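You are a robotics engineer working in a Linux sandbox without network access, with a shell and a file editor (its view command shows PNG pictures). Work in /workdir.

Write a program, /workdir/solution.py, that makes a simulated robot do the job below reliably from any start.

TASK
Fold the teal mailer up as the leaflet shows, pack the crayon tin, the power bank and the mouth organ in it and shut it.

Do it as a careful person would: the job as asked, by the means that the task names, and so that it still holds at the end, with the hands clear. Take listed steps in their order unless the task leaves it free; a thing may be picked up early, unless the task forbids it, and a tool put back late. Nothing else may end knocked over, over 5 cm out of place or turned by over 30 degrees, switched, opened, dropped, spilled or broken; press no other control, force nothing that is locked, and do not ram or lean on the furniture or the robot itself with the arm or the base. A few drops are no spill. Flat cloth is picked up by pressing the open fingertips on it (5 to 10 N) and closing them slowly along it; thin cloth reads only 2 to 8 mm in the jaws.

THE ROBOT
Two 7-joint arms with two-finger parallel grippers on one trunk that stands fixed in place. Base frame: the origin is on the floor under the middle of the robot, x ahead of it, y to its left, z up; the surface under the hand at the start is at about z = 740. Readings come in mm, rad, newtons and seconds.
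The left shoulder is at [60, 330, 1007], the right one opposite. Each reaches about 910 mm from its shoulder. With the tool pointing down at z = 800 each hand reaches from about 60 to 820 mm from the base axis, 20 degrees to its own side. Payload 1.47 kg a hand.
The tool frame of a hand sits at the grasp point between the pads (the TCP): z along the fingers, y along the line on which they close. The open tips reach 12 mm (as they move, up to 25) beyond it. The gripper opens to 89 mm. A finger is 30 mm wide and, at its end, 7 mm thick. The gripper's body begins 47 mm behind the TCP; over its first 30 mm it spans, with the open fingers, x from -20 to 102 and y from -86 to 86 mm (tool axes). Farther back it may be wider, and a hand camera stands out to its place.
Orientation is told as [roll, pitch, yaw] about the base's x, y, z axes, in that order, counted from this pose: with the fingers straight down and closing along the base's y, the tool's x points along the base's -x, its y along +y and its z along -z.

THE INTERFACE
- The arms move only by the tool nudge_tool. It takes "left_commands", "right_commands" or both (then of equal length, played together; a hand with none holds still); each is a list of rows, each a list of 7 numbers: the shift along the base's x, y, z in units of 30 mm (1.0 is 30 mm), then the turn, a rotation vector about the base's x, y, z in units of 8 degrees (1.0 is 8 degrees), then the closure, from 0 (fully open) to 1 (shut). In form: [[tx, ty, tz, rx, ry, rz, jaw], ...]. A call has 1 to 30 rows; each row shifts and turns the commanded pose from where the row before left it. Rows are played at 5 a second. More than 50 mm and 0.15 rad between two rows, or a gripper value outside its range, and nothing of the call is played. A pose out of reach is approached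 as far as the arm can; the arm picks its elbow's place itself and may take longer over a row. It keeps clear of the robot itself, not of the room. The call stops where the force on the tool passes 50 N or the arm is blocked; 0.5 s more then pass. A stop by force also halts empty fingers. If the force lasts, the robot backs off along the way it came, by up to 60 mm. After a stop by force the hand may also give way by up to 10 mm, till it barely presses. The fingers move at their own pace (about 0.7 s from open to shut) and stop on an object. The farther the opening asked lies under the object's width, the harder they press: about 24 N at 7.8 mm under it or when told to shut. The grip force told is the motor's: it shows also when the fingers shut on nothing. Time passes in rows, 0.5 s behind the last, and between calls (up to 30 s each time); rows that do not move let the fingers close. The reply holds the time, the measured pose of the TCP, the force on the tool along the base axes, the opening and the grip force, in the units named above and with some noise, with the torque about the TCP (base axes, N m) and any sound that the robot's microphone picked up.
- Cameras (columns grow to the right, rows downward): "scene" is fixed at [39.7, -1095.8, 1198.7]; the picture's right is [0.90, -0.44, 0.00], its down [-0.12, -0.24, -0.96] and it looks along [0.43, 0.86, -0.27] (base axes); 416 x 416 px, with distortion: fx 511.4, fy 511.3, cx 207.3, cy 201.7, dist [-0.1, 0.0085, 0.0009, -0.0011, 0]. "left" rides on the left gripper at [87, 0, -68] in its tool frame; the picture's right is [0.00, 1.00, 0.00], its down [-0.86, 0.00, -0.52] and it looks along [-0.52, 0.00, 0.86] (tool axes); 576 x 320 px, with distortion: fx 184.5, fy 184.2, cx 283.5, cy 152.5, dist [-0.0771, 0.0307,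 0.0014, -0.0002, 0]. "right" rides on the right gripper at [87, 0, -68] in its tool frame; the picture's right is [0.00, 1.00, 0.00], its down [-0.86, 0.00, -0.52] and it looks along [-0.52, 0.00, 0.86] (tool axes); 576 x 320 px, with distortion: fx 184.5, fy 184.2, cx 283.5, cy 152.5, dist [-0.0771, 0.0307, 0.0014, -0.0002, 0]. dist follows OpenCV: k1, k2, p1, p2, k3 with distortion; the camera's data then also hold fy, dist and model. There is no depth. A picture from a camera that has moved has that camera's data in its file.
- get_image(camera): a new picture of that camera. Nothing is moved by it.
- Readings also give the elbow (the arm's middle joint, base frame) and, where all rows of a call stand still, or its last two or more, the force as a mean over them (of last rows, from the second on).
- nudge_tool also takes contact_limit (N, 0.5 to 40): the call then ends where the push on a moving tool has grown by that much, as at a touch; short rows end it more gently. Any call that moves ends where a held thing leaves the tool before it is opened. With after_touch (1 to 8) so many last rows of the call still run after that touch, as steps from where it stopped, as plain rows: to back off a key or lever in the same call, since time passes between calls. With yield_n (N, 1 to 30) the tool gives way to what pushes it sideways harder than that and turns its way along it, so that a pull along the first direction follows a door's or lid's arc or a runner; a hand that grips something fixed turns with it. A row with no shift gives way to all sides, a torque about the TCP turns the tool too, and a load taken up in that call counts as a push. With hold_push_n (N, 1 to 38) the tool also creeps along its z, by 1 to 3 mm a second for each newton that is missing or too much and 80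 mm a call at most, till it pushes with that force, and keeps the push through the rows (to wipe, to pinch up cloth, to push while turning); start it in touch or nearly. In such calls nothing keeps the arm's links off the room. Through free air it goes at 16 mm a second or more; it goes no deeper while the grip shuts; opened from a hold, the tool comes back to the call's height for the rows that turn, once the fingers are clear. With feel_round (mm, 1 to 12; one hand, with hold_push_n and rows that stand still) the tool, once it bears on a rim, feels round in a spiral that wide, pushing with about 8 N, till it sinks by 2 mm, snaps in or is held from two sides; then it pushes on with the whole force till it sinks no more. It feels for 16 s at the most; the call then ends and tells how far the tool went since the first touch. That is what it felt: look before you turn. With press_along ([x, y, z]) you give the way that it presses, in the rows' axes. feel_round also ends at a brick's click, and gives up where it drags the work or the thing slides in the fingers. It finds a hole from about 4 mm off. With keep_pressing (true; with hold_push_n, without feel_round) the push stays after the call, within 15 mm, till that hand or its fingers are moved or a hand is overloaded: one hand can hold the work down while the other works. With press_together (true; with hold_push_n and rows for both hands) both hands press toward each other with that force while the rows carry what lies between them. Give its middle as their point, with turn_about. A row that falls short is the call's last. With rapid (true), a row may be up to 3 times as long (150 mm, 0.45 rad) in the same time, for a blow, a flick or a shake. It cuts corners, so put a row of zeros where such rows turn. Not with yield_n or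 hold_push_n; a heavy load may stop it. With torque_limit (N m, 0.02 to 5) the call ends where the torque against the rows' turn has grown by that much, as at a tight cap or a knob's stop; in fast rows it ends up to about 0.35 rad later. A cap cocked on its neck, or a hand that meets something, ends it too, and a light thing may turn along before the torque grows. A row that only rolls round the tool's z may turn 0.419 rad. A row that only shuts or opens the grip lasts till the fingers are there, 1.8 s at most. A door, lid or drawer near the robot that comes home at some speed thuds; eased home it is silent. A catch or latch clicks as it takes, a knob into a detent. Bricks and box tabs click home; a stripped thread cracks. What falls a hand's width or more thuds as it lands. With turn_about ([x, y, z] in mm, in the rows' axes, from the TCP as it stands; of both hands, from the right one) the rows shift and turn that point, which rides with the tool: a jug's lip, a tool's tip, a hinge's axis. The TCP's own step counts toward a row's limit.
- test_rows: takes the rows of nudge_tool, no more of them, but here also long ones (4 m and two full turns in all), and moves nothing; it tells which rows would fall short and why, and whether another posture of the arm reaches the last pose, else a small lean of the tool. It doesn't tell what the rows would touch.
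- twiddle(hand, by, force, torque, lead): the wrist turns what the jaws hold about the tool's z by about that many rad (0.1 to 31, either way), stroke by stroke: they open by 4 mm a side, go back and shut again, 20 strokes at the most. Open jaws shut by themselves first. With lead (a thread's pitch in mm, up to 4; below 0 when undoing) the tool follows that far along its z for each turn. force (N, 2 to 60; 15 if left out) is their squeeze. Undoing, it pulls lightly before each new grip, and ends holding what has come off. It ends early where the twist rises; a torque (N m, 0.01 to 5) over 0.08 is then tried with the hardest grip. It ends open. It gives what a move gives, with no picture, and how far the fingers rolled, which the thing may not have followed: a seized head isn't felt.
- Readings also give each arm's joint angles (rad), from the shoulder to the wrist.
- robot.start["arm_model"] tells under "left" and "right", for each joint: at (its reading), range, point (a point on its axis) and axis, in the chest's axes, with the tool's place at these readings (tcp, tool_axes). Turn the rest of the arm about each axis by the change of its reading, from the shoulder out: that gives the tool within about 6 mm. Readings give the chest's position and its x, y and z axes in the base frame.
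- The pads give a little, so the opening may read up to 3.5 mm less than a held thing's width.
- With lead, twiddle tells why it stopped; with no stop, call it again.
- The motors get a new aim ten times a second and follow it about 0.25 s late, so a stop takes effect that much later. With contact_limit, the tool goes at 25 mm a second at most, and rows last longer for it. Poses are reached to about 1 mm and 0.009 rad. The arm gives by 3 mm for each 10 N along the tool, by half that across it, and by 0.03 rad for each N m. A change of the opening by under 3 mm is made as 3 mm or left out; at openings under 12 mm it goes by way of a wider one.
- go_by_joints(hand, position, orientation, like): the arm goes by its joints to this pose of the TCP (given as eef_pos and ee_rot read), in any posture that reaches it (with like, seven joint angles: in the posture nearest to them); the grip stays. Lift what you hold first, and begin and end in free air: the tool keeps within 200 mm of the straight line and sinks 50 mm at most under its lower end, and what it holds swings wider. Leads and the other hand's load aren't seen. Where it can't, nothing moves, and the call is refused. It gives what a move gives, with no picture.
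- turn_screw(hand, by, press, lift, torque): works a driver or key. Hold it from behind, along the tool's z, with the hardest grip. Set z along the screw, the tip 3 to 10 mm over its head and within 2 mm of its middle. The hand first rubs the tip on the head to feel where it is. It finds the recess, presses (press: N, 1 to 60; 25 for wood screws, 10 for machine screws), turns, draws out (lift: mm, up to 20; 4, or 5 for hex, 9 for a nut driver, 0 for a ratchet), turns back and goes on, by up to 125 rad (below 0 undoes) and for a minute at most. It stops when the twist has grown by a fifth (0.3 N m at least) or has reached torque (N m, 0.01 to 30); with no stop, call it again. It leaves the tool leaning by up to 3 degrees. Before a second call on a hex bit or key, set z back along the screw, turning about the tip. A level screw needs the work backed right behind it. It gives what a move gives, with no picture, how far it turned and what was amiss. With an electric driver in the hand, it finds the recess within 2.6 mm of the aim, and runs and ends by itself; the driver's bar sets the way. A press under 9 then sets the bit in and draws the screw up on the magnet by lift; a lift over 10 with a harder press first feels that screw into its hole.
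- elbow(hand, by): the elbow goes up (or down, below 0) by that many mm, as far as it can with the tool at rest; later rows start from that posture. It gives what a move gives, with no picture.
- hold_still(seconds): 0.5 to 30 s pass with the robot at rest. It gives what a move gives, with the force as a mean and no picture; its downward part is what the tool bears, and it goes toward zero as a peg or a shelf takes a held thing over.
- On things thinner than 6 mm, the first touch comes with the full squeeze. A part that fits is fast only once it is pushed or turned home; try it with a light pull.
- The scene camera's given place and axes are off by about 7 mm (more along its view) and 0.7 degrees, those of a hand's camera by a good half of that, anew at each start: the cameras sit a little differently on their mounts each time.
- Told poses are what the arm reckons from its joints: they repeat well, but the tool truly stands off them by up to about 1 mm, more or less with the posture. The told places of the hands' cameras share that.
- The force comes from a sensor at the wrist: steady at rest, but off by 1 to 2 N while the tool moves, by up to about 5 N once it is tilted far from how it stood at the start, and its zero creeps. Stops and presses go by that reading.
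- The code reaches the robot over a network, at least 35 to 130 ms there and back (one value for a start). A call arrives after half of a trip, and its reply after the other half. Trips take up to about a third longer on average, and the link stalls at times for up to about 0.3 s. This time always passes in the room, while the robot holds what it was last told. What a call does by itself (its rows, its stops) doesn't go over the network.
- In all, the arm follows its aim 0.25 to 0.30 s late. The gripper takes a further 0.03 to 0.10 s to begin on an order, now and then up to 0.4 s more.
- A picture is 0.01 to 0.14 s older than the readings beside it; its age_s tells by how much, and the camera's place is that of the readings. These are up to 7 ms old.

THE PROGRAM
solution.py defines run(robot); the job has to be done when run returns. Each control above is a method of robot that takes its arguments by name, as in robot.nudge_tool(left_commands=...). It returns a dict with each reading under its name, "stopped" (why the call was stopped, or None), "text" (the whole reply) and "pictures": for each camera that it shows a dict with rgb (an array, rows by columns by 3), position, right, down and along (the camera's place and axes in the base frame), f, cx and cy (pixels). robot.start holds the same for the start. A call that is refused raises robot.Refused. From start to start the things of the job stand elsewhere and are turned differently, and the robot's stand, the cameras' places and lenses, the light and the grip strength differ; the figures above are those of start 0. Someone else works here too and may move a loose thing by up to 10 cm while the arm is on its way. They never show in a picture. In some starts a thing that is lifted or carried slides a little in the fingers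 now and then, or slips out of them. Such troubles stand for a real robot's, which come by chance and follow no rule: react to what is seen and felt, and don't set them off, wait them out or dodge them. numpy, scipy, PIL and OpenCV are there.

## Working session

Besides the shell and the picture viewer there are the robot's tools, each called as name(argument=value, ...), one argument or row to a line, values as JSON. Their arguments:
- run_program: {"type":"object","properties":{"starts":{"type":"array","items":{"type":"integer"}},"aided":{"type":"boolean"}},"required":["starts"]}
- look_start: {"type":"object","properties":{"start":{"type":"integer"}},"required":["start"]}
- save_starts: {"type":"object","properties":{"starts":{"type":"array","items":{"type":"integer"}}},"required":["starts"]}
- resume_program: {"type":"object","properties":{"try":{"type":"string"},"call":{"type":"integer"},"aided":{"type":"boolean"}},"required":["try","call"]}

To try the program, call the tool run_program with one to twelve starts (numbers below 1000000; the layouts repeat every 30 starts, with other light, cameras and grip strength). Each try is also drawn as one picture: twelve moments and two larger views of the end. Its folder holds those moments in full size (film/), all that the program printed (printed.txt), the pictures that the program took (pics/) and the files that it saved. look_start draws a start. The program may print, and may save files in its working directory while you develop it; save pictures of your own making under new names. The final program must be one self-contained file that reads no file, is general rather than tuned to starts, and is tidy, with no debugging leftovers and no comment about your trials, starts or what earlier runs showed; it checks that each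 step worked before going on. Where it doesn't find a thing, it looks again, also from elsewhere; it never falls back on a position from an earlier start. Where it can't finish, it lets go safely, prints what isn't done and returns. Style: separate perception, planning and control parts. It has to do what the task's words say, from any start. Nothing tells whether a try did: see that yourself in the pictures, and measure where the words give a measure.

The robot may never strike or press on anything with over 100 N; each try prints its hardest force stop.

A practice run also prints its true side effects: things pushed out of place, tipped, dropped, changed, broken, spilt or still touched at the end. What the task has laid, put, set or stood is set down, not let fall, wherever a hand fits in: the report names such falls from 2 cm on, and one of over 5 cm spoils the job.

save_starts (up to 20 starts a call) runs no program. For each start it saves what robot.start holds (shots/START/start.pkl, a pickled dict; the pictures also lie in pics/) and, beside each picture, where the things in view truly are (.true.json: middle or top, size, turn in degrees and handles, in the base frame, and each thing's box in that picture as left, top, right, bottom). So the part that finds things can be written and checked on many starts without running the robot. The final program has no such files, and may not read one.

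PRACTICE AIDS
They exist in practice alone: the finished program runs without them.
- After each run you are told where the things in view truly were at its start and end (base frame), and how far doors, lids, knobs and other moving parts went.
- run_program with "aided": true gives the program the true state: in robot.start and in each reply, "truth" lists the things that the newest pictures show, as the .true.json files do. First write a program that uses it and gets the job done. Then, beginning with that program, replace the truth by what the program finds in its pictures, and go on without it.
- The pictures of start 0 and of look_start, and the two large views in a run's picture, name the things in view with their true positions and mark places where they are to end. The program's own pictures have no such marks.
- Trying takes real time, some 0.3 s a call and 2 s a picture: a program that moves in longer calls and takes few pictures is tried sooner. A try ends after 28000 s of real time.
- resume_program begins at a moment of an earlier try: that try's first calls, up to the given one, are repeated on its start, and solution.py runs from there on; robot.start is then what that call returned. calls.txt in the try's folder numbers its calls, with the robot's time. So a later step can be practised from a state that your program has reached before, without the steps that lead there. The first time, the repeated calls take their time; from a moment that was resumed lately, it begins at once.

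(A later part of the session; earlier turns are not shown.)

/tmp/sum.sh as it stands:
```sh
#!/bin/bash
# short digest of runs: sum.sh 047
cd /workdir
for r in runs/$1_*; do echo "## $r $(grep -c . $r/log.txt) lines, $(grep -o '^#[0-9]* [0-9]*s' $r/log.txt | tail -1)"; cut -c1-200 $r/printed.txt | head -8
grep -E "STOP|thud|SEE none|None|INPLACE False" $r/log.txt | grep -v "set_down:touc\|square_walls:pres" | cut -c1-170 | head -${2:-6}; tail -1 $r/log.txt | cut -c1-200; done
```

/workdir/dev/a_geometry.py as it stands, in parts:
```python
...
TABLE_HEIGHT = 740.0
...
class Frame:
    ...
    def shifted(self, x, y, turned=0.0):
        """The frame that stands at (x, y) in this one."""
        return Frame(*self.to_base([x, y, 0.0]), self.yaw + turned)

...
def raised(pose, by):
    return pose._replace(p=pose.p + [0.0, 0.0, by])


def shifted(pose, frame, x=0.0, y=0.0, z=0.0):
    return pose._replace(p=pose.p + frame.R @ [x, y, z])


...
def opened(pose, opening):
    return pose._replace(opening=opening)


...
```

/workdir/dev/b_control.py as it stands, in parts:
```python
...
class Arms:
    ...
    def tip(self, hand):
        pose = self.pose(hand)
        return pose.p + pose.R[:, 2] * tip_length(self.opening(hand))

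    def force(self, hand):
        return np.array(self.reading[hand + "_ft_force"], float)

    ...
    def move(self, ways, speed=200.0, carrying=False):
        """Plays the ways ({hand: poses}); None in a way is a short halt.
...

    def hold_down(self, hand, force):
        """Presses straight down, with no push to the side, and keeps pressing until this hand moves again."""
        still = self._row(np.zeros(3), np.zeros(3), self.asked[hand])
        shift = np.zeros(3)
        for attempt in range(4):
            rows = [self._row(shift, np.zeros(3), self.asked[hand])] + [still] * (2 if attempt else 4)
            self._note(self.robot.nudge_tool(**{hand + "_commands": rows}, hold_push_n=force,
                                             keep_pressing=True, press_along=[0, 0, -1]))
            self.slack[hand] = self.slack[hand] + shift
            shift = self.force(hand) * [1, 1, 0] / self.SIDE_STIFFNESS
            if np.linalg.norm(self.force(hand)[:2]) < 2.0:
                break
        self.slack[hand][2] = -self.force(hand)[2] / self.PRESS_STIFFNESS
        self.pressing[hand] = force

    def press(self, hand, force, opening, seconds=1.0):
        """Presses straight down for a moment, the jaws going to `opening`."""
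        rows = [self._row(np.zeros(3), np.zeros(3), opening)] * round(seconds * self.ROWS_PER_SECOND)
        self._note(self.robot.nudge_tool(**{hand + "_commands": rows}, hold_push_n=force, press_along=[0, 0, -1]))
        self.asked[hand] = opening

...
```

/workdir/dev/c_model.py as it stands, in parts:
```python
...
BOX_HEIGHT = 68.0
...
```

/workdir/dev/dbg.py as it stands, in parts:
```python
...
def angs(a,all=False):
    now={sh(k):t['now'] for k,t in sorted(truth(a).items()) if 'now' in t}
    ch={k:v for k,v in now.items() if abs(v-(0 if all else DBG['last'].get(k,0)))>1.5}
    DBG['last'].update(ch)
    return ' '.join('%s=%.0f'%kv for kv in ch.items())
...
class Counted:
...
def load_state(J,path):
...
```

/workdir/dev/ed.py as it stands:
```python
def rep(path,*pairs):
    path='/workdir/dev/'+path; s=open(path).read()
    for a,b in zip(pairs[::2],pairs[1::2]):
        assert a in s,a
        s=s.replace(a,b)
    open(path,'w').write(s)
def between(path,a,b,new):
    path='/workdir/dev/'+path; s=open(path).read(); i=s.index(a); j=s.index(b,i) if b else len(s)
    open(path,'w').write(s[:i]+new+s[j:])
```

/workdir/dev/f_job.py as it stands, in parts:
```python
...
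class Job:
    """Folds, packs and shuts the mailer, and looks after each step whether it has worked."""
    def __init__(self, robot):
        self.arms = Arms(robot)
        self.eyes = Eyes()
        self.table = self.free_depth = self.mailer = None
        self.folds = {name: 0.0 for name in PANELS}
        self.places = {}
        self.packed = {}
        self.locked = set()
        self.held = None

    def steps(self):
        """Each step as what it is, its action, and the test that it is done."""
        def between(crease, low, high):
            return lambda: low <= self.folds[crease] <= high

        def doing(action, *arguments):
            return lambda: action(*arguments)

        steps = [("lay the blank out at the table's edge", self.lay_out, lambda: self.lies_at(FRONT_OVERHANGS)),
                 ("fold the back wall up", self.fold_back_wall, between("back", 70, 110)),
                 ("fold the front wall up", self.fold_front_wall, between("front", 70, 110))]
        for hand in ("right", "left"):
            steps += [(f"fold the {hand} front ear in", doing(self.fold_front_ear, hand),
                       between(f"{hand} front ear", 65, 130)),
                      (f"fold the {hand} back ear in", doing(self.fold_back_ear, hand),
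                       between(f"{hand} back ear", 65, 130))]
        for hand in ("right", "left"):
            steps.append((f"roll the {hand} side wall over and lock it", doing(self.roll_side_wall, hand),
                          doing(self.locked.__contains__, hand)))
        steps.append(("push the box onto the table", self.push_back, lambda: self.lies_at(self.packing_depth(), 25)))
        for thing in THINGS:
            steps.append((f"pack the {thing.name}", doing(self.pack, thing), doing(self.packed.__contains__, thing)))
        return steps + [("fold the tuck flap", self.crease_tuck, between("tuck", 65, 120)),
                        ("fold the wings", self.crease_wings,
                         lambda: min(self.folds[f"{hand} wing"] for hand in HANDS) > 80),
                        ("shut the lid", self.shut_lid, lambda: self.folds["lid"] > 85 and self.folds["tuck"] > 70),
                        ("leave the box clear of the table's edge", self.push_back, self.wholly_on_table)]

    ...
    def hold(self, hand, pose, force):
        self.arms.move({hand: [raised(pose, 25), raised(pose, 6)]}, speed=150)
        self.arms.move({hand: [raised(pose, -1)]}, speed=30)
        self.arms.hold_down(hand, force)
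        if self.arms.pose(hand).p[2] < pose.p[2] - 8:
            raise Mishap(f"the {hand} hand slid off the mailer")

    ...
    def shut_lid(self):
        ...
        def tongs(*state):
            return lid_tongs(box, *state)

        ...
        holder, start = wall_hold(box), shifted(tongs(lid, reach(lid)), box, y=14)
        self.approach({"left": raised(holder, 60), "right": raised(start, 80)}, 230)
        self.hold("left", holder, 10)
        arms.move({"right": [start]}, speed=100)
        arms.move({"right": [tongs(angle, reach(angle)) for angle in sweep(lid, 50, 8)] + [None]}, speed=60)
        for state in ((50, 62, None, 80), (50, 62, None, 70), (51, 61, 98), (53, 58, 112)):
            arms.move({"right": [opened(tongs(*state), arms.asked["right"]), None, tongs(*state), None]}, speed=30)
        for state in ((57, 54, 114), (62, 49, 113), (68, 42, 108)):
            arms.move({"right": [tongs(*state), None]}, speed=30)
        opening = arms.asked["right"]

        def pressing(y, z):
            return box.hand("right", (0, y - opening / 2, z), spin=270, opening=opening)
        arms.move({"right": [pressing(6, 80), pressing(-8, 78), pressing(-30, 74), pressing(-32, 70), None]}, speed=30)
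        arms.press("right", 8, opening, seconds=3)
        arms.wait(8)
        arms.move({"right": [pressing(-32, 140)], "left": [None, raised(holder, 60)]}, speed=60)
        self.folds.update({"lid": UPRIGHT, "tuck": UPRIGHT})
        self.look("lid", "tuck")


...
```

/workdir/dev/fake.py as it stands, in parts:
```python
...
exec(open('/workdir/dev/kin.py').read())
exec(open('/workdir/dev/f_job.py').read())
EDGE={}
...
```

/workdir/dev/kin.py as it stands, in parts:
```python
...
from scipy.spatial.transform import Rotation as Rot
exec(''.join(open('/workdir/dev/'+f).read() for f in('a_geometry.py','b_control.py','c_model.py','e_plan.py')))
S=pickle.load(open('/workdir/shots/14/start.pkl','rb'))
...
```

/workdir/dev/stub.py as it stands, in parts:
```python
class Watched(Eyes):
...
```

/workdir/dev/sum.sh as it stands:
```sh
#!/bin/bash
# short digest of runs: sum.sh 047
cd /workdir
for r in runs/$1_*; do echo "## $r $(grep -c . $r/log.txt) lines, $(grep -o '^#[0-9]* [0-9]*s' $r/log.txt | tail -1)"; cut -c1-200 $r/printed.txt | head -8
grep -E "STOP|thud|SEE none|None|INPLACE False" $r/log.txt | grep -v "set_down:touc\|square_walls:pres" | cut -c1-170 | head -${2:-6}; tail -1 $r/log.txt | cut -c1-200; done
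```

run_program(
  starts=[63,65,69,74],
  aided=true,
)

```text
start 63: the program ran to its end; ended at 1019 s after 444 calls; force stops 0; side effects: none; picture: runs/052_start63/film.png
truly, at the start (base frame, mm): teal mailer middle [634.0, 69.0, 741.0], turned 13.0 degrees; crayon tin middle [682.0, -239.0, 748.0], turned -38.0 degrees; teal mailer inside top [633.0, 73.0, 743.0], turned 13.0 degrees; power bank middle [510.0, -274.0, 748.0], turned 24.0 degrees; mouth organ middle [666.0, 435.0, 749.0], turned -123.0 degrees; teal mailer left lid wing middle [491.0, 217.0, 741.0], turned to 0.0 degrees (shut 90.0, open 0.0); teal mailer left back ear middle [502.0, 128.0, 741.0], turned to 0.0 degrees (shut 90.0, open 0.0); teal mailer lid middle [594.0, 241.0, 741.0], turned to -0.0 degrees (shut 90.0, open 0.0); teal mailer tuck flap middle [575.0, 323.0, 741.0], turned to -0.0 degrees (shut 90.0, open 0.0); teal mailer left inner wall middle [442.0, 24.0, 741.0], turned to 0.0 degrees (shut 90.0, open 0.0); teal mailer left wall top middle [476.0, 32.0, 741.0], turned to 0.0 degrees (shut 90.0, open 0.0); teal mailer left outer wall middle [511.0, 41.0, 741.0], turned to -0.0 degrees (shut 90.0, open 0.0); teal mailer back wall middle [614.0, 156.0, 741.0], turned to -0.0 degrees (shut 90.0, open 0.0); teal mailer left front ear middle [542.0, -42.0, 741.0], turned to -0.0 degrees (shut 90.0, open 0.0); teal mailer right lid wing middle [697.0, 265.0, 741.0], turned to 0.0 degrees (shut 90.0, open 0.0); teal mailer right back ear middle [726.0, 181.0, 741.0], turned to 0.0 degrees (shut 90.0, open 0.0)
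truly, at the end (base frame, mm): teal mailer left wall top middle [474.0, 69.0, 806.0], turned to 93.0 degrees (shut 90.0, open 0.0); teal mailer right wall top middle [442.0, -109.0, 806.0], turned to 92.9 degrees (shut 90.0, open 0.0); teal mailer left lid wing middle [473.0, 58.0, 780.0], turned to 95.6 degrees (shut 90.0, open 0.0); teal mailer left outer wall middle [475.0, 72.0, 774.0], turned to 89.6 degrees (shut 90.0, open 0.0); teal mailer left inner wall middle [474.0, 65.0, 774.0], turned to 86.3 degrees (shut 90.0, open 0.0); teal mailer lid middle [458.0, -20.0, 804.0], turned to 91.1 degrees (shut 90.0, open 0.0); teal mailer right lid wing middle [445.0, -98.0, 780.0], turned to 95.6 degrees (shut 90.0, open 0.0); teal mailer right outer wall middle [441.0, -112.0, 774.0], turned to 89.6 degrees (shut 90.0, open 0.0); teal mailer right inner wall middle [442.0, -105.0, 774.0], turned to 86.5 degrees (shut 90.0, open 0.0); teal mailer back wall middle [513.0, -30.0, 774.0], turned to 91.2 degrees (shut 90.0, open 0.0); teal mailer front wall middle [402.0, -10.0, 774.0], turned to 89.2 degrees (shut 90.0, open 0.0)
truly, parts that move: teal mailer left lid wing turns from 90 (shut) to 0 (open) degrees: 0 at the start, 0 to 159.8 on the way, 95.6 at the end; teal mailer left back ear turns from 90 (shut) to 0 (open) degrees: 0 at the start, -59.1 to 150.4 on the way, 89.5 at the end; teal mailer lid turns from 90 (shut) to 0 (open) degrees: -0 at the start, -73.9 to 91.3 on the way, 91.1 at the end; teal mailer tuck flap turns from 90 (shut) to 0 (open) degrees: -0 at the start, -0.1 to 141.5 on the way, 88.5 at the end; teal mailer left inner wall turns from 90 (shut) to 0 (open) degrees: 0 at the start, -0.2 to 109.3 on the way, 86.3 at the end; teal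 mailer left wall top turns from 90 (shut) to 0 (open) degrees: 0 at the start, -0.2 to 99.1 on the way, 93 at the end; teal mailer left outer wall turns from 90 (shut) to 0 (open) degrees: -0 at the start, -0 to 90.4 on the way, 89.6 at the end; teal mailer back wall turns from 90 (shut) to 0 (open) degrees: -0 at the start, -0.5 to 155.1 on the way, 91.2 at the end
While trying to pack the mouth organ: stopped in row 7 (left hand): the held thing left the tool; the commanded pose is now the measured one

start 65: the program ran to its end; ended at 861 s after 379 calls; force stops 0; side effects: none; picture: runs/052_start65/film.png
truly, at the start (base frame, mm): teal mailer middle [550.0, -43.0, 741.0], turned -135.0 degrees; crayon tin middle [573.0, -383.0, 748.0], turned 143.0 degrees; teal mailer inside top [553.0, -46.0, 743.0], turned -135.0 degrees; power bank middle [755.0, -415.0, 748.0], turned -143.0 degrees; mouth organ middle [526.0, 326.0, 749.0], turned -96.0 degrees; teal mailer right inner wall middle [411.0, -183.0, 741.0], turned to 0.0 degrees (shut 90.0, open 0.0); teal mailer front wall middle [488.0, 19.0, 741.0], turned to 0.0 degrees (shut 90.0, open 0.0); teal mailer left front ear middle [570.0, 100.0, 741.0], turned to -0.0 degrees (shut 90.0, open 0.0); teal mailer right wall top middle [436.0, -158.0, 741.0], turned to 0.0 degrees (shut 90.0, open 0.0); teal mailer right outer wall middle [461.0, -132.0, 741.0], turned to -0.0 degrees (shut 90.0, open 0.0); teal mailer right back ear middle [531.0, -187.0, 741.0], turned to 0.0 degrees (shut 90.0, open 0.0); teal mailer right front ear middle [407.0, -63.0, 741.0], turned to -0.0 degrees (shut 90.0, open 0.0); teal mailer left outer wall middle [640.0, 46.0, 741.0], turned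 to -0.0 degrees (shut 90.0, open 0.0); teal mailer right lid wing middle [600.0, -243.0, 741.0], turned to 0.0 degrees (shut 90.0, open 0.0); teal mailer left wall top middle [665.0, 71.0, 741.0], turned to 0.0 degrees (shut 90.0, open 0.0); teal mailer left inner wall middle [690.0, 96.0, 741.0], turned to 0.0 degrees (shut 90.0, open 0.0)
truly, at the end (base frame, mm): teal mailer left wall top middle [485.0, 88.0, 806.0], turned to 93.0 degrees (shut 90.0, open 0.0); teal mailer right wall top middle [481.0, -93.0, 806.0], turned to 92.8 degrees (shut 90.0, open 0.0); teal mailer left lid wing middle [486.0, 78.0, 780.0], turned to 94.2 degrees (shut 90.0, open 0.0); teal mailer right lid wing middle [482.0, -83.0, 780.0], turned to 94.7 degrees (shut 90.0, open 0.0); teal mailer left outer wall middle [485.0, 91.0, 774.0], turned to 89.6 degrees (shut 90.0, open 0.0); teal mailer left inner wall middle [485.0, 84.0, 774.0], turned to 86.3 degrees (shut 90.0, open 0.0); teal mailer right outer wall middle [481.0, -96.0, 774.0], turned to 89.6 degrees (shut 90.0, open 0.0); teal mailer right inner wall middle [481.0, -89.0, 774.0], turned to 86.5 degrees (shut 90.0, open 0.0); teal mailer lid middle [483.0, -3.0, 804.0], turned to 91.1 degrees (shut 90.0, open 0.0); teal mailer back wall middle [539.0, -4.0, 774.0], turned to 91.2 degrees (shut 90.0, open 0.0); teal mailer front wall middle [426.0, -1.0, 774.0], turned to 89.2 degrees (shut 90.0, open 0.0)
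truly, parts that move: teal mailer right inner wall turns from 90 (shut) to 0 (open) degrees: 0 at the start, 0 to 109.6 on the way, 86.5 at the end; teal mailer front wall turns from 90 (shut) to 0 (open) degrees: 0 at the start, -4.5 to 149.7 on the way, 89.2 at the end; teal mailer left front ear turns from 90 (shut) to 0 (open) degrees: -0 at the start, -39.7 to 151.9 on the way, 89.5 at the end; teal mailer right wall top turns from 90 (shut) to 0 (open) degrees: 0 at the start, 0 to 99.5 on the way, 92.8 at the end; teal mailer right outer wall turns from 90 (shut) to 0 (open) degrees: -0 at the start, -0 to 90.4 on the way, 89.6 at the end; teal mailer right back ear turns from 90 (shut) to 0 (open) degrees: 0 at the start, -70.1 to 152 on the way, 89.5 at the end; teal mailer right front ear turns from 90 (shut) to 0 (open) degrees: -0 at the start, -39.7 to 149.7 on the way, 89.5 at the end; teal mailer left outer wall turns from 90 (shut) to 0 (open) degrees: -0 at the start, -0 to 90.4 on the way, 89.6 at the end

start 69: the program ran to its end; ended at 894 s after 396 calls; force stops 0; side effects: none; picture: runs/052_start69/film.png
truly, at the start (base frame, mm): teal mailer middle [701.0, -32.0, 741.0], turned 96.0 degrees; crayon tin middle [690.0, -369.0, 748.0], turned 28.0 degrees; teal mailer inside top [697.0, -32.0, 743.0], turned 96.0 degrees; power bank middle [544.0, -265.0, 748.0], turned 19.0 degrees; mouth organ middle [611.0, 270.0, 749.0], turned 118.0 degrees; teal mailer right lid wing middle [514.0, 55.0, 741.0], turned to 0.0 degrees (shut 90.0, open 0.0); teal mailer left lid wing middle [536.0, -155.0, 741.0], turned to 0.0 degrees (shut 90.0, open 0.0); teal mailer right back ear middle [601.0, 74.0, 741.0], turned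 to 0.0 degrees (shut 90.0, open 0.0); teal mailer tuck flap middle [442.0, -59.0, 741.0], turned to -0.0 degrees (shut 90.0, open 0.0); teal mailer lid middle [525.0, -50.0, 741.0], turned to -0.0 degrees (shut 90.0, open 0.0); teal mailer back wall middle [612.0, -41.0, 741.0], turned to -0.0 degrees (shut 90.0, open 0.0); teal mailer left back ear middle [625.0, -155.0, 741.0], turned to 0.0 degrees (shut 90.0, open 0.0); teal mailer right inner wall middle [680.0, 164.0, 741.0], turned to 0.0 degrees (shut 90.0, open 0.0); teal mailer right wall top middle [684.0, 129.0, 741.0], turned to 0.0 degrees (shut 90.0, open 0.0); teal mailer right outer wall middle [688.0, 94.0, 741.0], turned to -0.0 degrees (shut 90.0, open 0.0); teal mailer left wall top middle [717.0, -193.0, 741.0], turned to 0.0 degrees (shut 90.0, open 0.0)
truly, at the end (base frame, mm): teal mailer right wall top middle [504.0, -83.0, 806.0], turned to 93.0 degrees (shut 90.0, open 0.0); teal mailer left wall top middle [504.0, 97.0, 806.0], turned to 93.1 degrees (shut 90.0, open 0.0); teal mailer right lid wing middle [505.0, -73.0, 780.0], turned to 94.8 degrees (shut 90.0, open 0.0); teal mailer left lid wing middle [505.0, 87.0, 780.0], turned to 94.9 degrees (shut 90.0, open 0.0); teal mailer right outer wall middle [504.0, -86.0, 774.0], turned to 89.6 degrees (shut 90.0, open 0.0); teal mailer left outer wall middle [504.0, 101.0, 774.0], turned to 89.6 degrees (shut 90.0, open 0.0); teal mailer right inner wall middle [504.0, -79.0, 774.0], turned to 86.4 degrees (shut 90.0, open 0.0); teal mailer left inner wall middle [504.0, 94.0, 774.0], turned to 86.3 degrees (shut 90.0, open 0.0); teal mailer lid middle [504.0, 7.0, 804.0], turned to 91.1 degrees (shut 90.0, open 0.0); teal mailer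 back wall middle [560.0, 7.0, 774.0], turned to 91.2 degrees (shut 90.0, open 0.0); teal mailer front wall middle [447.0, 7.0, 774.0], turned to 89.2 degrees (shut 90.0, open 0.0)
truly, parts that move: teal mailer right lid wing turns from 90 (shut) to 0 (open) degrees: 0 at the start, -24.2 to 158.4 on the way, 94.8 at the end; teal mailer left lid wing turns from 90 (shut) to 0 (open) degrees: 0 at the start, 0 to 158.9 on the way, 94.9 at the end; teal mailer right back ear turns from 90 (shut) to 0 (open) degrees: 0 at the start, -72.6 to 148.7 on the way, 89.5 at the end; teal mailer tuck flap turns from 90 (shut) to 0 (open) degrees: -0 at the start, -0 to 141.4 on the way, 88.5 at the end; teal mailer lid turns from 90 (shut) to 0 (open) degrees: -0 at the start, -78.2 to 91.3 on the way, 91.1 at the end; teal mailer back wall turns from 90 (shut) to 0 (open) degrees: -0 at the start, -0.8 to 159.3 on the way, 91.2 at the end; teal mailer left back ear turns from 90 (shut) to 0 (open) degrees: 0 at the start, -72.6 to 151.8 on the way, 89.5 at the end; teal mailer right inner wall turns from 90 (shut) to 0 (open) degrees: 0 at the start, 0 to 110.4 on the way, 86.4 at the end

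start 74: the program ran to its end; ended at 1010 s after 462 calls; force stops 0; side effects: none; picture: runs/052_start74/film.png
truly, at the start (base frame, mm): teal mailer middle [439.0, 1.0, 741.0], turned -110.0 degrees; crayon tin middle [649.0, -248.0, 748.0], turned -6.0 degrees; teal mailer inside top [443.0, 0.0, 743.0], turned -110.0 degrees; power bank middle [496.0, -311.0, 748.0], turned 132.0 degrees; mouth organ middle [455.0, 364.0, 749.0], turned 91.0 degrees; teal mailer right wall top middle [383.0, -151.0, 741.0], turned to 0.0 degrees (shut 90.0, open 0.0); teal mailer right back ear middle [481.0, -137.0, 741.0], turned to 0.0 degrees (shut 90.0, open 0.0); teal mailer right outer wall middle [395.0, -117.0, 741.0], turned to -0.0 degrees (shut 90.0, open 0.0); teal mailer right inner wall middle [371.0, -184.0, 741.0], turned to 0.0 degrees (shut 90.0, open 0.0); teal mailer right lid wing middle [568.0, -160.0, 741.0], turned to 0.0 degrees (shut 90.0, open 0.0); teal mailer right front ear middle [317.0, -77.0, 741.0], turned to -0.0 degrees (shut 90.0, open 0.0); teal mailer back wall middle [523.0, -30.0, 741.0], turned to -0.0 degrees (shut 90.0, open 0.0); teal mailer left front ear middle [397.0, 139.0, 741.0], turned to -0.0 degrees (shut 90.0, open 0.0); teal mailer lid middle [605.0, -60.0, 741.0], turned to -0.0 degrees (shut 90.0, open 0.0); teal mailer front wall middle [356.0, 32.0, 741.0], turned to 0.0 degrees (shut 90.0, open 0.0); teal mailer left outer wall middle [483.0, 119.0, 741.0], turned to -0.0 degrees (shut 90.0, open 0.0)
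truly, at the end (base frame, mm): teal mailer right wall top middle [488.0, -99.0, 806.0], turned to 92.9 degrees (shut 90.0, open 0.0); teal mailer left wall top middle [488.0, 81.0, 806.0], turned to 92.9 degrees (shut 90.0, open 0.0); teal mailer left lid wing middle [489.0, 73.0, 780.0], turned to 89.1 degrees (shut 90.0, open 0.0); teal mailer right lid wing middle [489.0, -88.0, 780.0], turned to 96.7 degrees (shut 90.0, open 0.0); teal mailer right outer wall middle [488.0, -102.0, 774.0], turned to 89.6 degrees (shut 90.0, open 0.0); teal mailer left outer wall middle [488.0, 85.0, 774.0], turned to 89.6 degrees (shut 90.0, open 0.0); teal mailer right inner wall middle [488.0, -95.0, 774.0], turned to 86.4 degrees (shut 90.0, open 0.0); teal mailer left inner wall middle [488.0, 77.0, 774.0], turned to 86.4 degrees (shut 90.0, open 0.0); teal mailer lid middle [488.0, -9.0, 804.0], turned to 91.1 degrees (shut 90.0, open 0.0); teal mailer back wall middle [544.0, -9.0, 774.0], turned to 91.2 degrees (shut 90.0, open 0.0); teal mailer front wall middle [431.0, -9.0, 774.0], turned to 89.2 degrees (shut 90.0, open 0.0); leaflet middle [901.0, -43.0, 873.0], turned -91.0 degrees
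truly, parts that move: teal mailer right wall top turns from 90 (shut) to 0 (open) degrees: 0 at the start, 0 to 99 on the way, 92.9 at the end; teal mailer right back ear turns from 90 (shut) to 0 (open) degrees: 0 at the start, -74.4 to 151.8 on the way, 89.5 at the end; teal mailer right outer wall turns from 90 (shut) to 0 (open) degrees: -0 at the start, -0 to 90.4 on the way, 89.6 at the end; teal mailer right inner wall turns from 90 (shut) to 0 (open) degrees: 0 at the start, 0 to 109.6 on the way, 86.4 at the end; teal mailer right lid wing turns from 90 (shut) to 0 (open) degrees: 0 at the start, -24.3 to 162.1 on the way, 96.7 at the end; teal mailer right front ear turns from 90 (shut) to 0 (open) degrees: -0 at the start, -44.2 to 150.4 on the way, 89.5 at the end; teal mailer back wall turns from 90 (shut) to 0 (open) degrees: -0 at the start, -0.5 to 159.9 on the way, 91.2 at the end; teal mailer left front ear turns from 90 (shut) to 0 (open) degrees: -0 at the start, -44.2 to 150.5 on the way, 89.5 at the end
While trying to lay the blank out at the table's edge: stopped in row 5 (right hand): the held thing left the tool; the commanded pose is now the measured one
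```

```bash
cd /workdir; ./mkfinal; dev/sum.sh 052; for r in runs/052_*; do echo "## $r"; grep "crease_tuck\|shut_lid" $r/log.txt | grep " l(" | cut -c1-140;  sed -n '/shut_lid/,$p' $r/log.txt | grep -o 'M([^)]*)y[-0-9]*' | tr '\n' ' '; done
```

```text
## runs/052_start63 372 lines, #442 1018s
While trying to pack the mouth organ: stopped in row 7 (left hand): the held thing left the tool; the commanded pose is now the measured one
#321 739s pack:1340 l(-307,74,28) o19 organ(607,355,749)y-124 t0  STOP stopped in row 7 (left hand): the held thing left the tool; the comman
SEE near mouth organ None -0.51 0.15
SEE near mouth organ None -0.57 0.12
INPLACE False 123 62
END bW=91 fW=89 LbE=90 LfE=90 LiW=86 LWg=96 LoW=90 LWt=93 Lid=91 RbE=90 RfE=90 RiW=86 RWg=96 RoW=90 RWt=93 Tk=88
## runs/052_start65 322 lines, #377 860s
INPLACE False 122 159
END bW=91 fW=89 LbE=90 LfE=90 LiW=86 LWg=94 LoW=90 LWt=93 Lid=91 RbE=90 RfE=90 RiW=86 RWg=95 RoW=90 RWt=93 Tk=88
## runs/052_start69 339 lines, #394 894s
INPLACE False 121 134
END bW=91 fW=89 LbE=90 LfE=90 LiW=86 LWg=95 LoW=90 LWt=93 Lid=91 RbE=90 RfE=90 RiW=86 RWg=95 RoW=90 RWt=93 Tk=88
## runs/052_start74 395 lines, #460 1009s
While trying to lay the blank out at the table's edge: stopped in row 5 (right hand): the held thing left the tool; the commanded pose is now the measured one
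#31 54s clear_space:1311 r(373,179,27) o37 bank(477,-407,748)y132 t0  STOP stopped in row 5 (right hand): the held thing left the tool; the comma
#32 56s let_go:touc r(373,179,16) o38  STOP stopped in row 5 (right hand): the force on the tool changed by as muc
INPLACE False 147 93
END bW=91 fW=89 LbE=90 LfE=90 LiW=86 LWg=89 LoW=90 LWt=93 Lid=91 RbE=90 RfE=90 RiW=86 RWg=97 RoW=90 RWt=93 Tk=89
## runs/052_start63
#358 805s crease_tuck:1621 l(-87,-10,133) r(154,153,183) o50 
#364 815s crease_tuck:1621 l(-87,-10,131) r(154,153,184) o50 
#365 816s crease_tuck:1622 l(-88,-10,79) 
#366 818s crease_tuck:1622 l(-88,-11,74) F(-1,-2,3) 
#368 820s crease_tuck:hold l(-88,-11,73) F(-1,-1,9) 
#375 849s crease_tuck:1629 r(163,94,179) o20 l(-88,-10,133) 
#397 916s shut_lid:1672 l(-86,-9,133) r(1,101,221) M(0,0,1)y-0 t0 
#400 918s shut_lid:1673 l(-88,-11,78) 
#401 919s shut_lid:1673 l(-87,-10,74) F(-1,-1,3) 
#404 923s shut_lid:hold l(-88,-10,73) F(1,1,9) 
#418 963s shut_lid:1687 r(0,-69,135) o66 l(-88,-8,134) Lid=53 Tk=69
#422 974s shut_lid:1672 l(-87,-11,133) r(0,-19,195) M(0,0,1)y1 t0 
#425 975s shut_lid:1673 l(-88,-9,79) 
#426 976s shut_lid:1673 l(-88,-10,74) F(0,0,3) 
#428 979s shut_lid:hold l(-88,-10,73) F(0,1,9) 
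#441 1013s shut_lid:1687 r(0,-67,135) o65 l(-88,-11,133) 
M(0,0,1)y-0 M(0,-1,1)y-0 M(0,-22,1)y-10 M(0,0,1)y1 ## runs/052_start65
#318 708s crease_tuck:1621 l(-87,-9,134) r(155,162,177) o50 
#324 718s crease_tuck:1621 l(-87,-9,133) r(155,160,179) o50 M(0,0,1)y0 t0 
#325 719s crease_tuck:1622 l(-88,-10,79) 
#326 720s crease_tuck:1622 l(-87,-10,73) F(-1,-3,5) 
#328 723s crease_tuck:hold l(-88,-10,73) F(0,0,9) 
#335 750s crease_tuck:1629 r(162,102,177) o20 l(-87,-10,133) 
#356 814s shut_lid:1672 l(-88,-9,132) r(0,107,214) M(0,-1,1)y1 t0 
#359 815s shut_lid:1673 l(-88,-9,79) 
#360 816s shut_lid:1673 l(-87,-10,73) F(-1,-2,3) 
#362 819s shut_lid:hold l(-87,-11,73) F(0,0,8) 
#376 856s shut_lid:1687 r(0,-67,136) o66 l(-88,-10,133) 
M(0,-1,1)y1 M(0,-2,1)y1 ## runs/052_start69
#334 738s crease_tuck:1621 l(-88,-9,133) r(154,162,176) o50 
#340 749s crease_tuck:1621 l(-88,-10,132) r(155,163,177) o50 
#341 750s crease_tuck:1622 l(-87,-10,79) 
#342 751s crease_tuck:1622 l(-86,-10,73) F(-1,-2,4) 
#344 754s crease_tuck:hold l(-86,-10,72) F(0,-2,10) 
#351 782s crease_tuck:1629 r(162,102,176) o20 l(-88,-11,134) 
#373 848s shut_lid:1672 l(-87,-10,132) r(0,110,211) M(0,0,1)y-0 t0 
#376 849s shut_lid:1673 l(-88,-10,79) 
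#377 850s shut_lid:1673 l(-87,-10,73) F(1,0,3) 
#379 853s shut_lid:hold l(-87,-10,73) F(1,0,9) 
#393 889s shut_lid:1687 r(1,-67,135) o66 l(-88,-11,133) 
M(0,0,1)y-0 M(0,-1,1)y-0 ## runs/052_start74
#353 755s crease_tuck:1621 l(-86,-9,134) F(4,2,-0) r(154,168,171) o50 
#359 765s crease_tuck:1621 l(-88,-11,132) F(4,2,-0) r(155,168,171) o50 
#360 767s crease_tuck:1622 l(-88,-10,79) F(4,2,-0) 
#361 768s crease_tuck:1622 l(-88,-10,73) F(4,1,3) 
#364 772s crease_tuck:hold l(-86,-9,72) F(1,1,9) M(1,0,1)y0 t0 
#371 800s crease_tuck:1629 r(162,109,173) o20 l(-90,-11,133) F(4,2,-0) 
#393 865s shut_lid:1672 l(-87,-10,134) F(4,2,-0) r(1,113,208) M(1,-1,1)y0 t0 
#396 866s shut_lid:1673 l(-88,-10,78) F(4,2,-0) 
#397 867s shut_lid:1673 l(-88,-10,73) F(3,1,3) 
#399 870s shut_lid:hold l(-87,-10,72) F(1,-1,10) 
#413 908s shut_lid:1687 r(0,-69,135) o66 l(-89,-11,134) F(4,2,-1) 
#417 919s shut_lid:1672 l(-87,-9,134) F(4,2,-0) r(0,-19,194) M(0,-1,1)y0 t0 
#420 920s shut_lid:1673 l(-87,-10,79) F(4,2,-0) 
#421 921s shut_lid:1673 l(-88,-10,73) F(4,1,2) 
#423 924s shut_lid:hold l(-87,-10,72) F(2,1,10) 
#436 956s shut_lid:1687 r(0,-70,134) o67 l(-89,-10,133) F(4,2,-1) 
#440 967s shut_lid:1672 l(-88,-10,133) F(3,2,-1) r(0,-19,192) 
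#443 968s shut_lid:1673 l(-88,-9,79) F(4,2,-0) 
#444 969s shut_lid:1673 l(-88,-10,73) F(3,1,2) 
#446 972s shut_lid:hold l(-87,-10,72) F(1,0,10) 
#459 1004s shut_lid:1687 r(0,-70,134) o67 l(-88,-11,134) F(4,2,-0) 
M(1,-1,1)y0 M(0,-1,1)y0 
```

```bash
cd /workdir; for s in 63 74; do echo "## $s"; grep -B3 -m1 shut_lid runs/052_start$s/log.txt | head -3 | cut -c1-150; sed -n '/shut_lid/,$p' runs/052_start$s/log.txt | grep -v "l(-8[0-9],-[0-9]*,[17][0-9]*) *\(F([^)]*)\)* *$" | cut -c1-150 | sed 's/shut_lid://' | head -42; done
```

```text
## 63
#394 910s look:1211 l(-131,60,240) r(128,58,241) Lid=-42
SEE -0.3,0.5,0.1 Lid=-41(-42) Tk=85(85) LWg=96(96) RWg=97(96)
==== #396 shut the lid bW=90 fW=91 LbE=90 LfE=90 LiW=86 LWg=96 LoW=90 LWt=93 Lid=-42 RbE=90 RfE=90 RiW=86 RWg=96 RoW=90 RWt=93 Tk=85
#397 916s 1672 l(-86,-9,133) r(1,101,221) M(0,0,1)y-0 t0 
INPLACE True 195 4
#405 924s 1674 r(0,101,141) 
#406 929s 1675 r(0,-34,108) F(1,0,3) Lid=46
#407 931s 1677 r(0,-30,107) F(1,0,3) o80 
#408 933s 1677 r(1,-25,107) o68 Lid=47 Tk=89
#409 935s 1677 r(0,-20,107) F(2,1,1) o60 Tk=99
#410 938s 1677 r(-1,-13,103) F(1,2,2) o51 M(0,-1,1)y-0 t0 Tk=116
#411 939s 1679 r(-1,-16,99) F(1,-2,5) o56 Lid=52 Tk=111
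#412 941s 1679 r(-1,-15,92) F(0,-1,5) o60 Lid=58 Tk=115
#413 942s 1679 r(0,-15,89) F(2,-3,12) o71 Tk=107
#415 947s 1684 r(-1,-62,72) F(2,4,6) o68 M(0,-22,1)y-10 t0 tin(461,-21,751)y169 t0 bank(463,-20,767)y169 t0 organ(462,-19,784)y-101 t0 Lid=84
#416 951s pres r(-1,-62,71) F(3,2,8) o68 Tk=65
#417 960s wait Tk=63
#418 963s 1687 r(0,-69,135) o66 l(-88,-8,134) Lid=53 Tk=69
#419 968s look:1211 l(-130,59,240) r(130,57,240) 
SEE -0.2,-0.1,-1.0 Lid=55(53) Tk=67(69)
#422 974s 1672 l(-87,-11,133) r(0,-19,195) M(0,0,1)y1 t0 
INPLACE True 249 4
#429 981s 1674 r(-1,-19,113) 
#430 982s 1675 r(0,-34,108) 
#431 984s 1677 r(0,-30,107) o80 
#432 986s 1677 r(0,-26,108) o70 Tk=79
#433 988s 1677 r(1,-19,106) o59 Lid=50 Tk=96
#434 990s 1677 r(0,-14,103) o53 Tk=111
#435 991s 1679 r(-1,-16,98) F(1,-2,3) o52 Lid=57
#436 992s 1679 r(0,-14,92) F(0,-3,3) o59 Lid=61
#437 994s 1679 r(1,-14,84) F(3,-1,4) o67 Lid=66 Tk=108
#438 997s 1684 r(-1,-66,68) F(1,1,2) o66 Lid=89 Tk=91
#439 1001s pres r(-1,-64,63) F(3,1,8) o67 Lid=91 Tk=88
#440 1010s wait 
#442 1018s look:1211 l(-127,34,241) r(129,84,241) 
SEE -0.4,-0.4,-0.9 Lid=89(91) Tk=90(88)
==== #444 leave the box clear of the table's edge bW=91 fW=89 LbE=90 LfE=90 LiW=86 LWg=96 LoW=90 LWt=93 Lid=91 RbE=90 RfE=90 RiW=86 RWg=96 RoW=90 RWt=
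END bW=91 fW=89 LbE=90 LfE=90 LiW=86 LWg=96 LoW=90 LWt=93 Lid=91 RbE=90 RfE=90 RiW=86 RWg=96 RoW=90 RWt=93 Tk=88
## 74
#390 858s look:1211 l(-130,58,239) r(131,58,240) Lid=-47
SEE -0.8,1.1,-0.1 Lid=-51(-47) Tk=84(85) LWg=90(88) RWg=97(97)
==== #392 shut the lid bW=90 fW=91 LbE=90 LfE=90 LiW=86 LWg=88 LoW=90 LWt=93 Lid=-47 RbE=90 RfE=90 RiW=86 RWg=97 RoW=90 RWt=93 Tk=85
#393 865s 1672 l(-87,-10,134) F(4,2,-0) r(1,113,208) M(1,-1,1)y0 t0 
INPLACE True 205 6
#400 872s 1674 r(0,115,128) Tk=87
#401 877s 1675 r(0,-35,109) Lid=46 Tk=85
#402 879s 1677 r(1,-29,107) o80 
#403 881s 1677 r(0,-24,108) o71 Tk=90
#404 883s 1677 r(0,-19,106) o57 Lid=47 Tk=102
#405 884s 1677 r(-1,-15,103) o51 Tk=115
#406 886s 1679 r(0,-16,98) F(1,-2,4) o54 Lid=53
#407 887s 1679 r(-1,-15,92) F(0,-2,5) o60 Lid=57
#408 889s 1679 r(0,-14,85) F(-2,0,5) o68 Lid=61 Tk=113
#410 893s 1684 r(0,-66,71) o67 Lid=87 Tk=93
#411 896s pres r(0,-61,62) F(2,2,7) o68 Lid=91 Tk=88
#412 905s wait 
#414 913s look:1211 l(-130,58,240) r(130,58,239) 
SEE -0.4,1.1,-0.3 Lid=84(91) Tk=78(88)
#417 919s 1672 l(-87,-9,134) F(4,2,-0) r(0,-19,194) M(0,-1,1)y0 t0 
INPLACE True 290 10
#424 926s 1674 r(0,-18,114) 
#425 927s 1675 r(1,-35,107) 
#426 929s 1677 r(0,-30,107) o80 
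#427 930s 1677 r(0,-25,108) o70 
#428 932s 1677 r(0,-19,106) o58 
#429 934s 1677 r(0,-14,103) o52 
#430 935s 1679 r(0,-15,96) o52 
#431 936s 1679 r(0,-15,91) o58 
#432 938s 1679 r(-1,-15,84) o67 
#433 940s 1684 r(0,-65,70) o67 
#434 944s pres r(0,-60,61) F(3,1,8) o68 
#435 953s wait 
#437 961s look:1211 l(-130,58,239) r(131,59,240) 
SEE -0.3,1.2,-0.2 Lid=84(91) Tk=84(88)
#440 967s 1672 l(-88,-10,133) F(3,2,-1) r(0,-19,192) 
INPLACE True 253 17
#447 973s 1674 r(0,-19,114) 
#448 974s 1675 r(0,-35,108) 
#449 976s 1677 r(0,-30,107) o80 
#450 978s 1677 r(0,-24,108) o70 
#451 980s 1677 r(0,-19,106) o58 
#452 982s 1677 r(0,-15,103) o52 
#453 984s 1679 r(0,-15,98) o55 
#454 985s 1679 r(0,-14,90) o58 
```

```bash
cd /workdir; cat > /tmp/e.py <<'EOF'
exec(open('/workdir/dev/ed.py').read())
rep('b_control.py', '''    def hold_down(self, hand, force):
        """Presses straight down, with no push to the side, and keeps pressing until this hand moves again."""
''', '''    def hold_down(self, hand, force, unloaded=0.0):
        """Presses straight down, with no push to the side, and keeps pressing until this hand moves again.

        `unloaded` is what the force sensor reads in free air.
        """
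''', """            shift = self.force(hand) * [1, 1, 0] / self.SIDE_STIFFNESS
            if np.linalg.norm(self.force(hand)[:2]) < 2.0:
                break
""", """            sideways = (self.force(hand) - unloaded) * [1, 1, 0]
            if np.linalg.norm(sideways) < 2.0:
                break
            shift = sideways / self.SIDE_STIFFNESS
""")
rep('f_job.py', """        self.arms.move({hand: [raised(pose, 25), raised(pose, 6)]}, speed=150)
        self.arms.move({hand: [raised(pose, -1)]}, speed=30)
        self.arms.hold_down(hand, force)
""", """        self.arms.move({hand: [raised(pose, 25), raised(pose, 6), None]}, speed=150)
        unloaded = self.arms.force(hand)
        self.arms.move({hand: [raised(pose, -1)]}, speed=30)
        self.arms.hold_down(hand, force, unloaded)
""", """        self.held = None

    def steps""", """        self.held = None
        self.lid_pressed_home = False

    def steps""", """lambda: self.folds["lid"] > 85 and self.folds["tuck"] > 70),""",
 """lambda: self.lid_pressed_home and self.folds["lid"] > 78),""",
"""            arms.move({"right": [tongs(*state), None]}, speed=30)
""", """            arms.move({"right": [opened(tongs(*state), arms.asked["right"]), tongs(*state), None]}, speed=30)
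""", """        arms.press("right", 8, opening, seconds=3)
""", """        arms.press("right", 8, opening, seconds=3)
        self.lid_pressed_home = arms.tip("right")[2] < TABLE_HEIGHT + BOX_HEIGHT - 2
""")
EOF
python3 /tmp/e.py; grep -h "shut_lid:pres" runs/04[78]_*/log.txt runs/05[02]_*/log.txt | grep -o "r([^)]*)" | tr '\n' ' '; ls runs/052_start63/*.pkl | tail -3; grep -n "def load_state" -A14 dev/dbg.py; grep -n "class Counted" -A22 dev/dbg.py; cat mk
```

```text
r(0,-62,63) r(0,-61,62) r(1,-65,63) r(-1,-62,63) r(0,-63,63) r(-1,-63,62) r(-1,-62,62) r(-1,-62,62) r(0,-62,62) r(-1,-63,63) r(0,-63,63) r(0,-63,63) r(0,-62,63) r(0,-63,63) r(0,-62,62) r(0,-62,62) r(0,-63,62) r(0,-63,63) r(0,-63,63) r(-1,-62,72) r(0,-62,62) r(0,-62,63) r(0,-63,63) r(-1,-62,62) r(-1,-62,71) r(-1,-64,63) r(0,-62,62) r(-1,-63,63) r(0,-61,62) r(0,-60,61) r(0,-60,62) runs/052_start63/state444.pkl
runs/052_start63/state70.pkl
runs/052_start63/state96.pkl
80:def load_state(J,path):
81-    S=pickle.load(open(path,'rb')); fr=lambda f:f and Frame(*f); th={t.name:t for t in THINGS}
82-    J.table=fr(S['table']); J.mailer=fr(S['mailer']); J.folds=S['folds']; J.places={th[n]:fr(f) for n,f in S['places'].items()}
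83-    J.packed.update({th[n]:S['packed'][n] for n in S['packed']}); J.locked|=set(S['locked']); J.arms.asked=S['asked']; DBG['known']=S['known']
84-    J.free_depth=lambda x:np.interp(x,np.arange(-500,501,20.),S['depth'])
85-    J.eyes.table,J.eyes.free_depth=J.table,J.free_depth
86-    if S['eyes'] is not None: J.eyes.mounts=S['eyes']
87-    steps=J.steps(); i=[s[0] for s in steps].index(S['what']); J.steps=lambda:steps[i:]; J.survey=lambda:None
63:class Counted:
64-    def __init__(s,r,n=0): s.r=r; s.start=r.start; s.Refused=r.Refused; DBG['calls']=n
65-    def __getattr__(s,k):
66-        f=getattr(s.r,k)
67-        def g(**kw):
68-            DBG['calls']+=1; r=f(**kw)
69-            DBG.setdefault('sounds',[]).extend('SOUND '+l[:60] for l in r.get('text','').split('\n') if 'heard' in l)
70-            return r
71-        return g
72-_attempt=Job.attempt
73-def attempt(self,what,*a,**k):
74-    log('==== #%d'%DBG['calls'],what,angs(self.arms,True)); save_state(self,what); return _attempt(self,what,*a,**k)
75-Job.attempt=attempt
76-def save_state(J,what):
77-    fr=lambda f:f and (*f.origin,f.yaw)
78-    S={'what':what,'table':fr(J.table),'mailer':fr(J.mailer),'folds':dict(J.folds),'places':{t.name:fr(f) for t,f in J.places.items()},'packed':{t.name:v for t,v in J.packed.items()},'locked':list(J.locked),'asked':dict(J.arms.asked),'known':DBG['known'],'depth':J.free_depth(np.arange(-500,501,20.)),'eyes':getattr(J.eyes,'mounts',None)}
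79-    pickle.dump(S,open('state%d.pkl'%DBG['calls'],'wb'))
80-def load_state(J,path):
81-    S=pickle.load(open(path,'rb')); fr=lambda f:f and Frame(*f); th={t.name:t for t in THINGS}
82-    J.table=fr(S['table']); J.mailer=fr(S['mailer']); J.folds=S['folds']; J.places={th[n]:fr(f) for n,f in S['places'].items()}
83-    J.packed.update({th[n]:S['packed'][n] for n in S['packed']}); J.locked|=set(S['locked']); J.arms.asked=S['asked']; DBG['known']=S['known']
84-    J.free_depth=lambda x:np.interp(x,np.arange(-500,501,20.),S['depth'])
85-    J.eyes.table,J.eyes.free_depth=J.table,J.free_depth
#!/bin/bash
# mk exp.py : library + debug helpers + experiment
cd /workdir; cat dev/[a-f]_*.py dev/dbg.py "$@" > solution.py && python3 -m py_compile solution.py
```

```bash
cd /workdir; grep -l "shut_lid:pres r(-1,-62,72)" runs/*/log.txt; cat > dev/x_lid.py <<'EOF'
OFFSET=(0,0,0)
def run(robot):
    J=DBG['job']=Job(Counted(robot,396)); J.eyes=Watched()
    load_state(J,'/workdir/runs/052_start63/state396.pkl')
    J.mailer=J.mailer.shifted(*OFFSET); J.eyes.mailer_in_place=lambda *a:True
    J.run(); log('END',angs(J.arms,True))
EOF
./mk dev/stub.py dev/x_lid.py
```

```text
runs/048_start58/log.txt
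```

resume_program(
  try="052_start63",
  call=396,
  aided=true,
)

```text
start 63: the program ran to its end; ended at 970 s after 23 calls; force stops 0; side effects: none; picture: runs/053_start63/film.png
truly, at the start (base frame, mm): teal mailer middle [634.0, 69.0, 741.0], turned 13.0 degrees; crayon tin middle [682.0, -239.0, 748.0], turned -38.0 degrees; teal mailer inside top [633.0, 73.0, 743.0], turned 13.0 degrees; power bank middle [510.0, -274.0, 748.0], turned 24.0 degrees; mouth organ middle [666.0, 435.0, 749.0], turned -123.0 degrees; teal mailer left lid wing middle [491.0, 217.0, 741.0], turned to 0.0 degrees (shut 90.0, open 0.0); teal mailer left back ear middle [502.0, 128.0, 741.0], turned to 0.0 degrees (shut 90.0, open 0.0); teal mailer lid middle [594.0, 241.0, 741.0], turned to -0.0 degrees (shut 90.0, open 0.0); teal mailer tuck flap middle [575.0, 323.0, 741.0], turned to -0.0 degrees (shut 90.0, open 0.0); teal mailer left inner wall middle [442.0, 24.0, 741.0], turned to 0.0 degrees (shut 90.0, open 0.0); teal mailer left wall top middle [476.0, 32.0, 741.0], turned to 0.0 degrees (shut 90.0, open 0.0); teal mailer left outer wall middle [511.0, 41.0, 741.0], turned to -0.0 degrees (shut 90.0, open 0.0); teal mailer back wall middle [614.0, 156.0, 741.0], turned to -0.0 degrees (shut 90.0, open 0.0); teal mailer left front ear middle [542.0, -42.0, 741.0], turned to -0.0 degrees (shut 90.0, open 0.0); teal mailer right lid wing middle [697.0, 265.0, 741.0], turned to 0.0 degrees (shut 90.0, open 0.0); teal mailer right back ear middle [726.0, 181.0, 741.0], turned to 0.0 degrees (shut 90.0, open 0.0)
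truly, at the end (base frame, mm): teal mailer left wall top middle [480.0, 70.0, 806.0], turned to 93.0 degrees (shut 90.0, open 0.0); teal mailer right wall top middle [480.0, -110.0, 806.0], turned to 92.9 degrees (shut 90.0, open 0.0); teal mailer left lid wing middle [481.0, 60.0, 780.0], turned to 95.1 degrees (shut 90.0, open 0.0); teal mailer right lid wing middle [481.0, -100.0, 780.0], turned to 95.1 degrees (shut 90.0, open 0.0); teal mailer left outer wall middle [480.0, 74.0, 774.0], turned to 89.6 degrees (shut 90.0, open 0.0); teal mailer right outer wall middle [480.0, -113.0, 774.0], turned to 89.6 degrees (shut 90.0, open 0.0); teal mailer left inner wall middle [480.0, 67.0, 774.0], turned to 86.3 degrees (shut 90.0, open 0.0); teal mailer right inner wall middle [480.0, -106.0, 774.0], turned to 86.5 degrees (shut 90.0, open 0.0); teal mailer lid middle [480.0, -20.0, 804.0], turned to 91.1 degrees (shut 90.0, open 0.0); teal mailer back wall middle [536.0, -20.0, 774.0], turned to 91.2 degrees (shut 90.0, open 0.0); teal mailer front wall middle [423.0, -20.0, 774.0], turned to 89.2 degrees (shut 90.0, open 0.0)
truly, parts that move: teal mailer left lid wing turns from 90 (shut) to 0 (open) degrees: 0 at the start, 0 to 159.8 on the way, 95.1 at the end; teal mailer left back ear turns from 90 (shut) to 0 (open) degrees: 0 at the start, -59.1 to 150.4 on the way, 89.5 at the end; teal mailer lid turns from 90 (shut) to 0 (open) degrees: -0 at the start, -73.9 to 91.3 on the way, 91.1 at the end; teal mailer tuck flap turns from 90 (shut) to 0 (open) degrees: -0 at the start, -0.1 to 141.5 on the way, 88.5 at the end; teal mailer left inner wall turns from 90 (shut) to 0 (open) degrees: 0 at the start, -0.2 to 109.3 on the way, 86.3 at the end; teal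 mailer left wall top turns from 90 (shut) to 0 (open) degrees: 0 at the start, -0.2 to 99.1 on the way, 93 at the end; teal mailer left outer wall turns from 90 (shut) to 0 (open) degrees: -0 at the start, -0 to 90.4 on the way, 89.6 at the end; teal mailer back wall turns from 90 (shut) to 0 (open) degrees: -0 at the start, -0.5 to 155.1 on the way, 91.2 at the end
```

```bash
cd /workdir; cut -c1-130 $(ls -d runs/053*)/log.txt | sed 's/shut_lid://'; ./mkfinal
```

```text
==== #396 shut the lid bW=90 fW=91 LbE=90 LfE=90 LiW=86 LWg=96 LoW=90 LWt=93 Lid=-42 RbE=90 RfE=90 RiW=86 RWg=96 RoW=90 RWt=93 Tk=
#397 915s 1678 l(-86,-9,133) r(0,100,220) M(0,0,1)y-0 t0 tin(482,-20,751)y-180 t0 bank(484,-19,767)y180 t0 organ(483,-18,
#400 917s 1679 l(-88,-11,79) 
#401 918s 1679 l(-87,-10,73) F(-1,-2,4) 
#402 920s hold l(-87,-10,72) F(-1,-3,10) 
#403 921s 1680 r(0,101,142) 
#404 926s 1681 r(-1,-35,108) F(1,0,3) Lid=46
#405 928s 1683 r(0,-29,108) o81 
#406 931s 1683 r(1,-25,107) o70 Tk=86
#408 934s 1683 r(0,-19,107) o58 Tk=101
#409 936s 1683 r(0,-14,103) F(1,2,2) o52 Lid=49 Tk=113
#410 938s 1685 r(0,-16,98) F(1,-2,5) o54 Lid=53
#411 940s 1685 r(0,-16,91) F(1,-1,4) o60 Lid=60
#412 946s 1685 r(0,-15,84) F(1,-2,3) o69 Lid=63 Tk=111
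#413 949s 1690 r(0,-64,69) F(2,1,3) o67 Lid=88 Tk=92
#414 953s pres r(0,-62,62) F(3,1,8) o68 Lid=91 Tk=88
#415 961s wait 
#416 965s 1694 r(0,-68,136) o66 l(-88,-10,134) 
#417 970s look:1216 l(-130,59,239) r(130,58,240) 
SEE -0.2,-0.3,-0.5 Lid=88(91) Tk=90(88)
==== #419 leave the box clear of the table's edge bW=91 fW=89 LbE=90 LfE=90 LiW=86 LWg=95 LoW=90 LWt=93 Lid=91 RbE=90 RfE=90 RiW=8
END bW=91 fW=89 LbE=90 LfE=90 LiW=86 LWg=95 LoW=90 LWt=93 Lid=91 RbE=90 RfE=90 RiW=86 RWg=95 RoW=90 RWt=93 Tk=88
```

```bash
cd /workdir; sed -n '/==== .* shut the lid/,$p' runs/048_start58/log.txt | sed 's/shut_lid://' | cut -c1-120 | sed -n 7,21p; sed -i 's/^OFFSET=.*/OFFSET=(0,-4,0)/' dev/x_lid.py; ./mk dev/stub.py dev/x_lid.py
```

```text
#361 812s 1659 r(0,103,139) 
#362 818s 1660 r(0,-34,108) F(-1,1,3) Lid=46
#363 820s 1662 r(0,-29,107) F(-1,3,1) o81 
#364 822s 1662 r(0,-26,107) F(1,2,1) o69 Lid=48
#366 825s 1662 r(0,-19,107) o59 Tk=100
#367 827s 1662 r(-1,-13,104) F(-1,2,2) o52 Tk=115
#368 829s 1664 r(0,-15,99) F(-1,0,5) o54 Lid=53 Tk=113
#369 830s 1664 r(0,-15,92) F(0,0,6) o60 Lid=57
#370 832s 1664 r(0,-14,89) F(2,-2,13) o71 Tk=107
#372 836s 1669 r(0,-61,74) F(0,5,6) o68 M(1,-3,1)y-1 t0 Lid=84 Tk=68
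#373 840s pres r(-1,-62,72) F(1,4,7) o69 Tk=61
#374 848s wait Tk=58
#375 851s 1672 r(0,-69,135) o67 l(-90,-11,134) Lid=53 Tk=69
#376 856s look:1204 l(-129,58,239) r(130,57,240) 
SEE -0.7,-0.1,-0.1 Lid=54(53) Tk=68(69)
```

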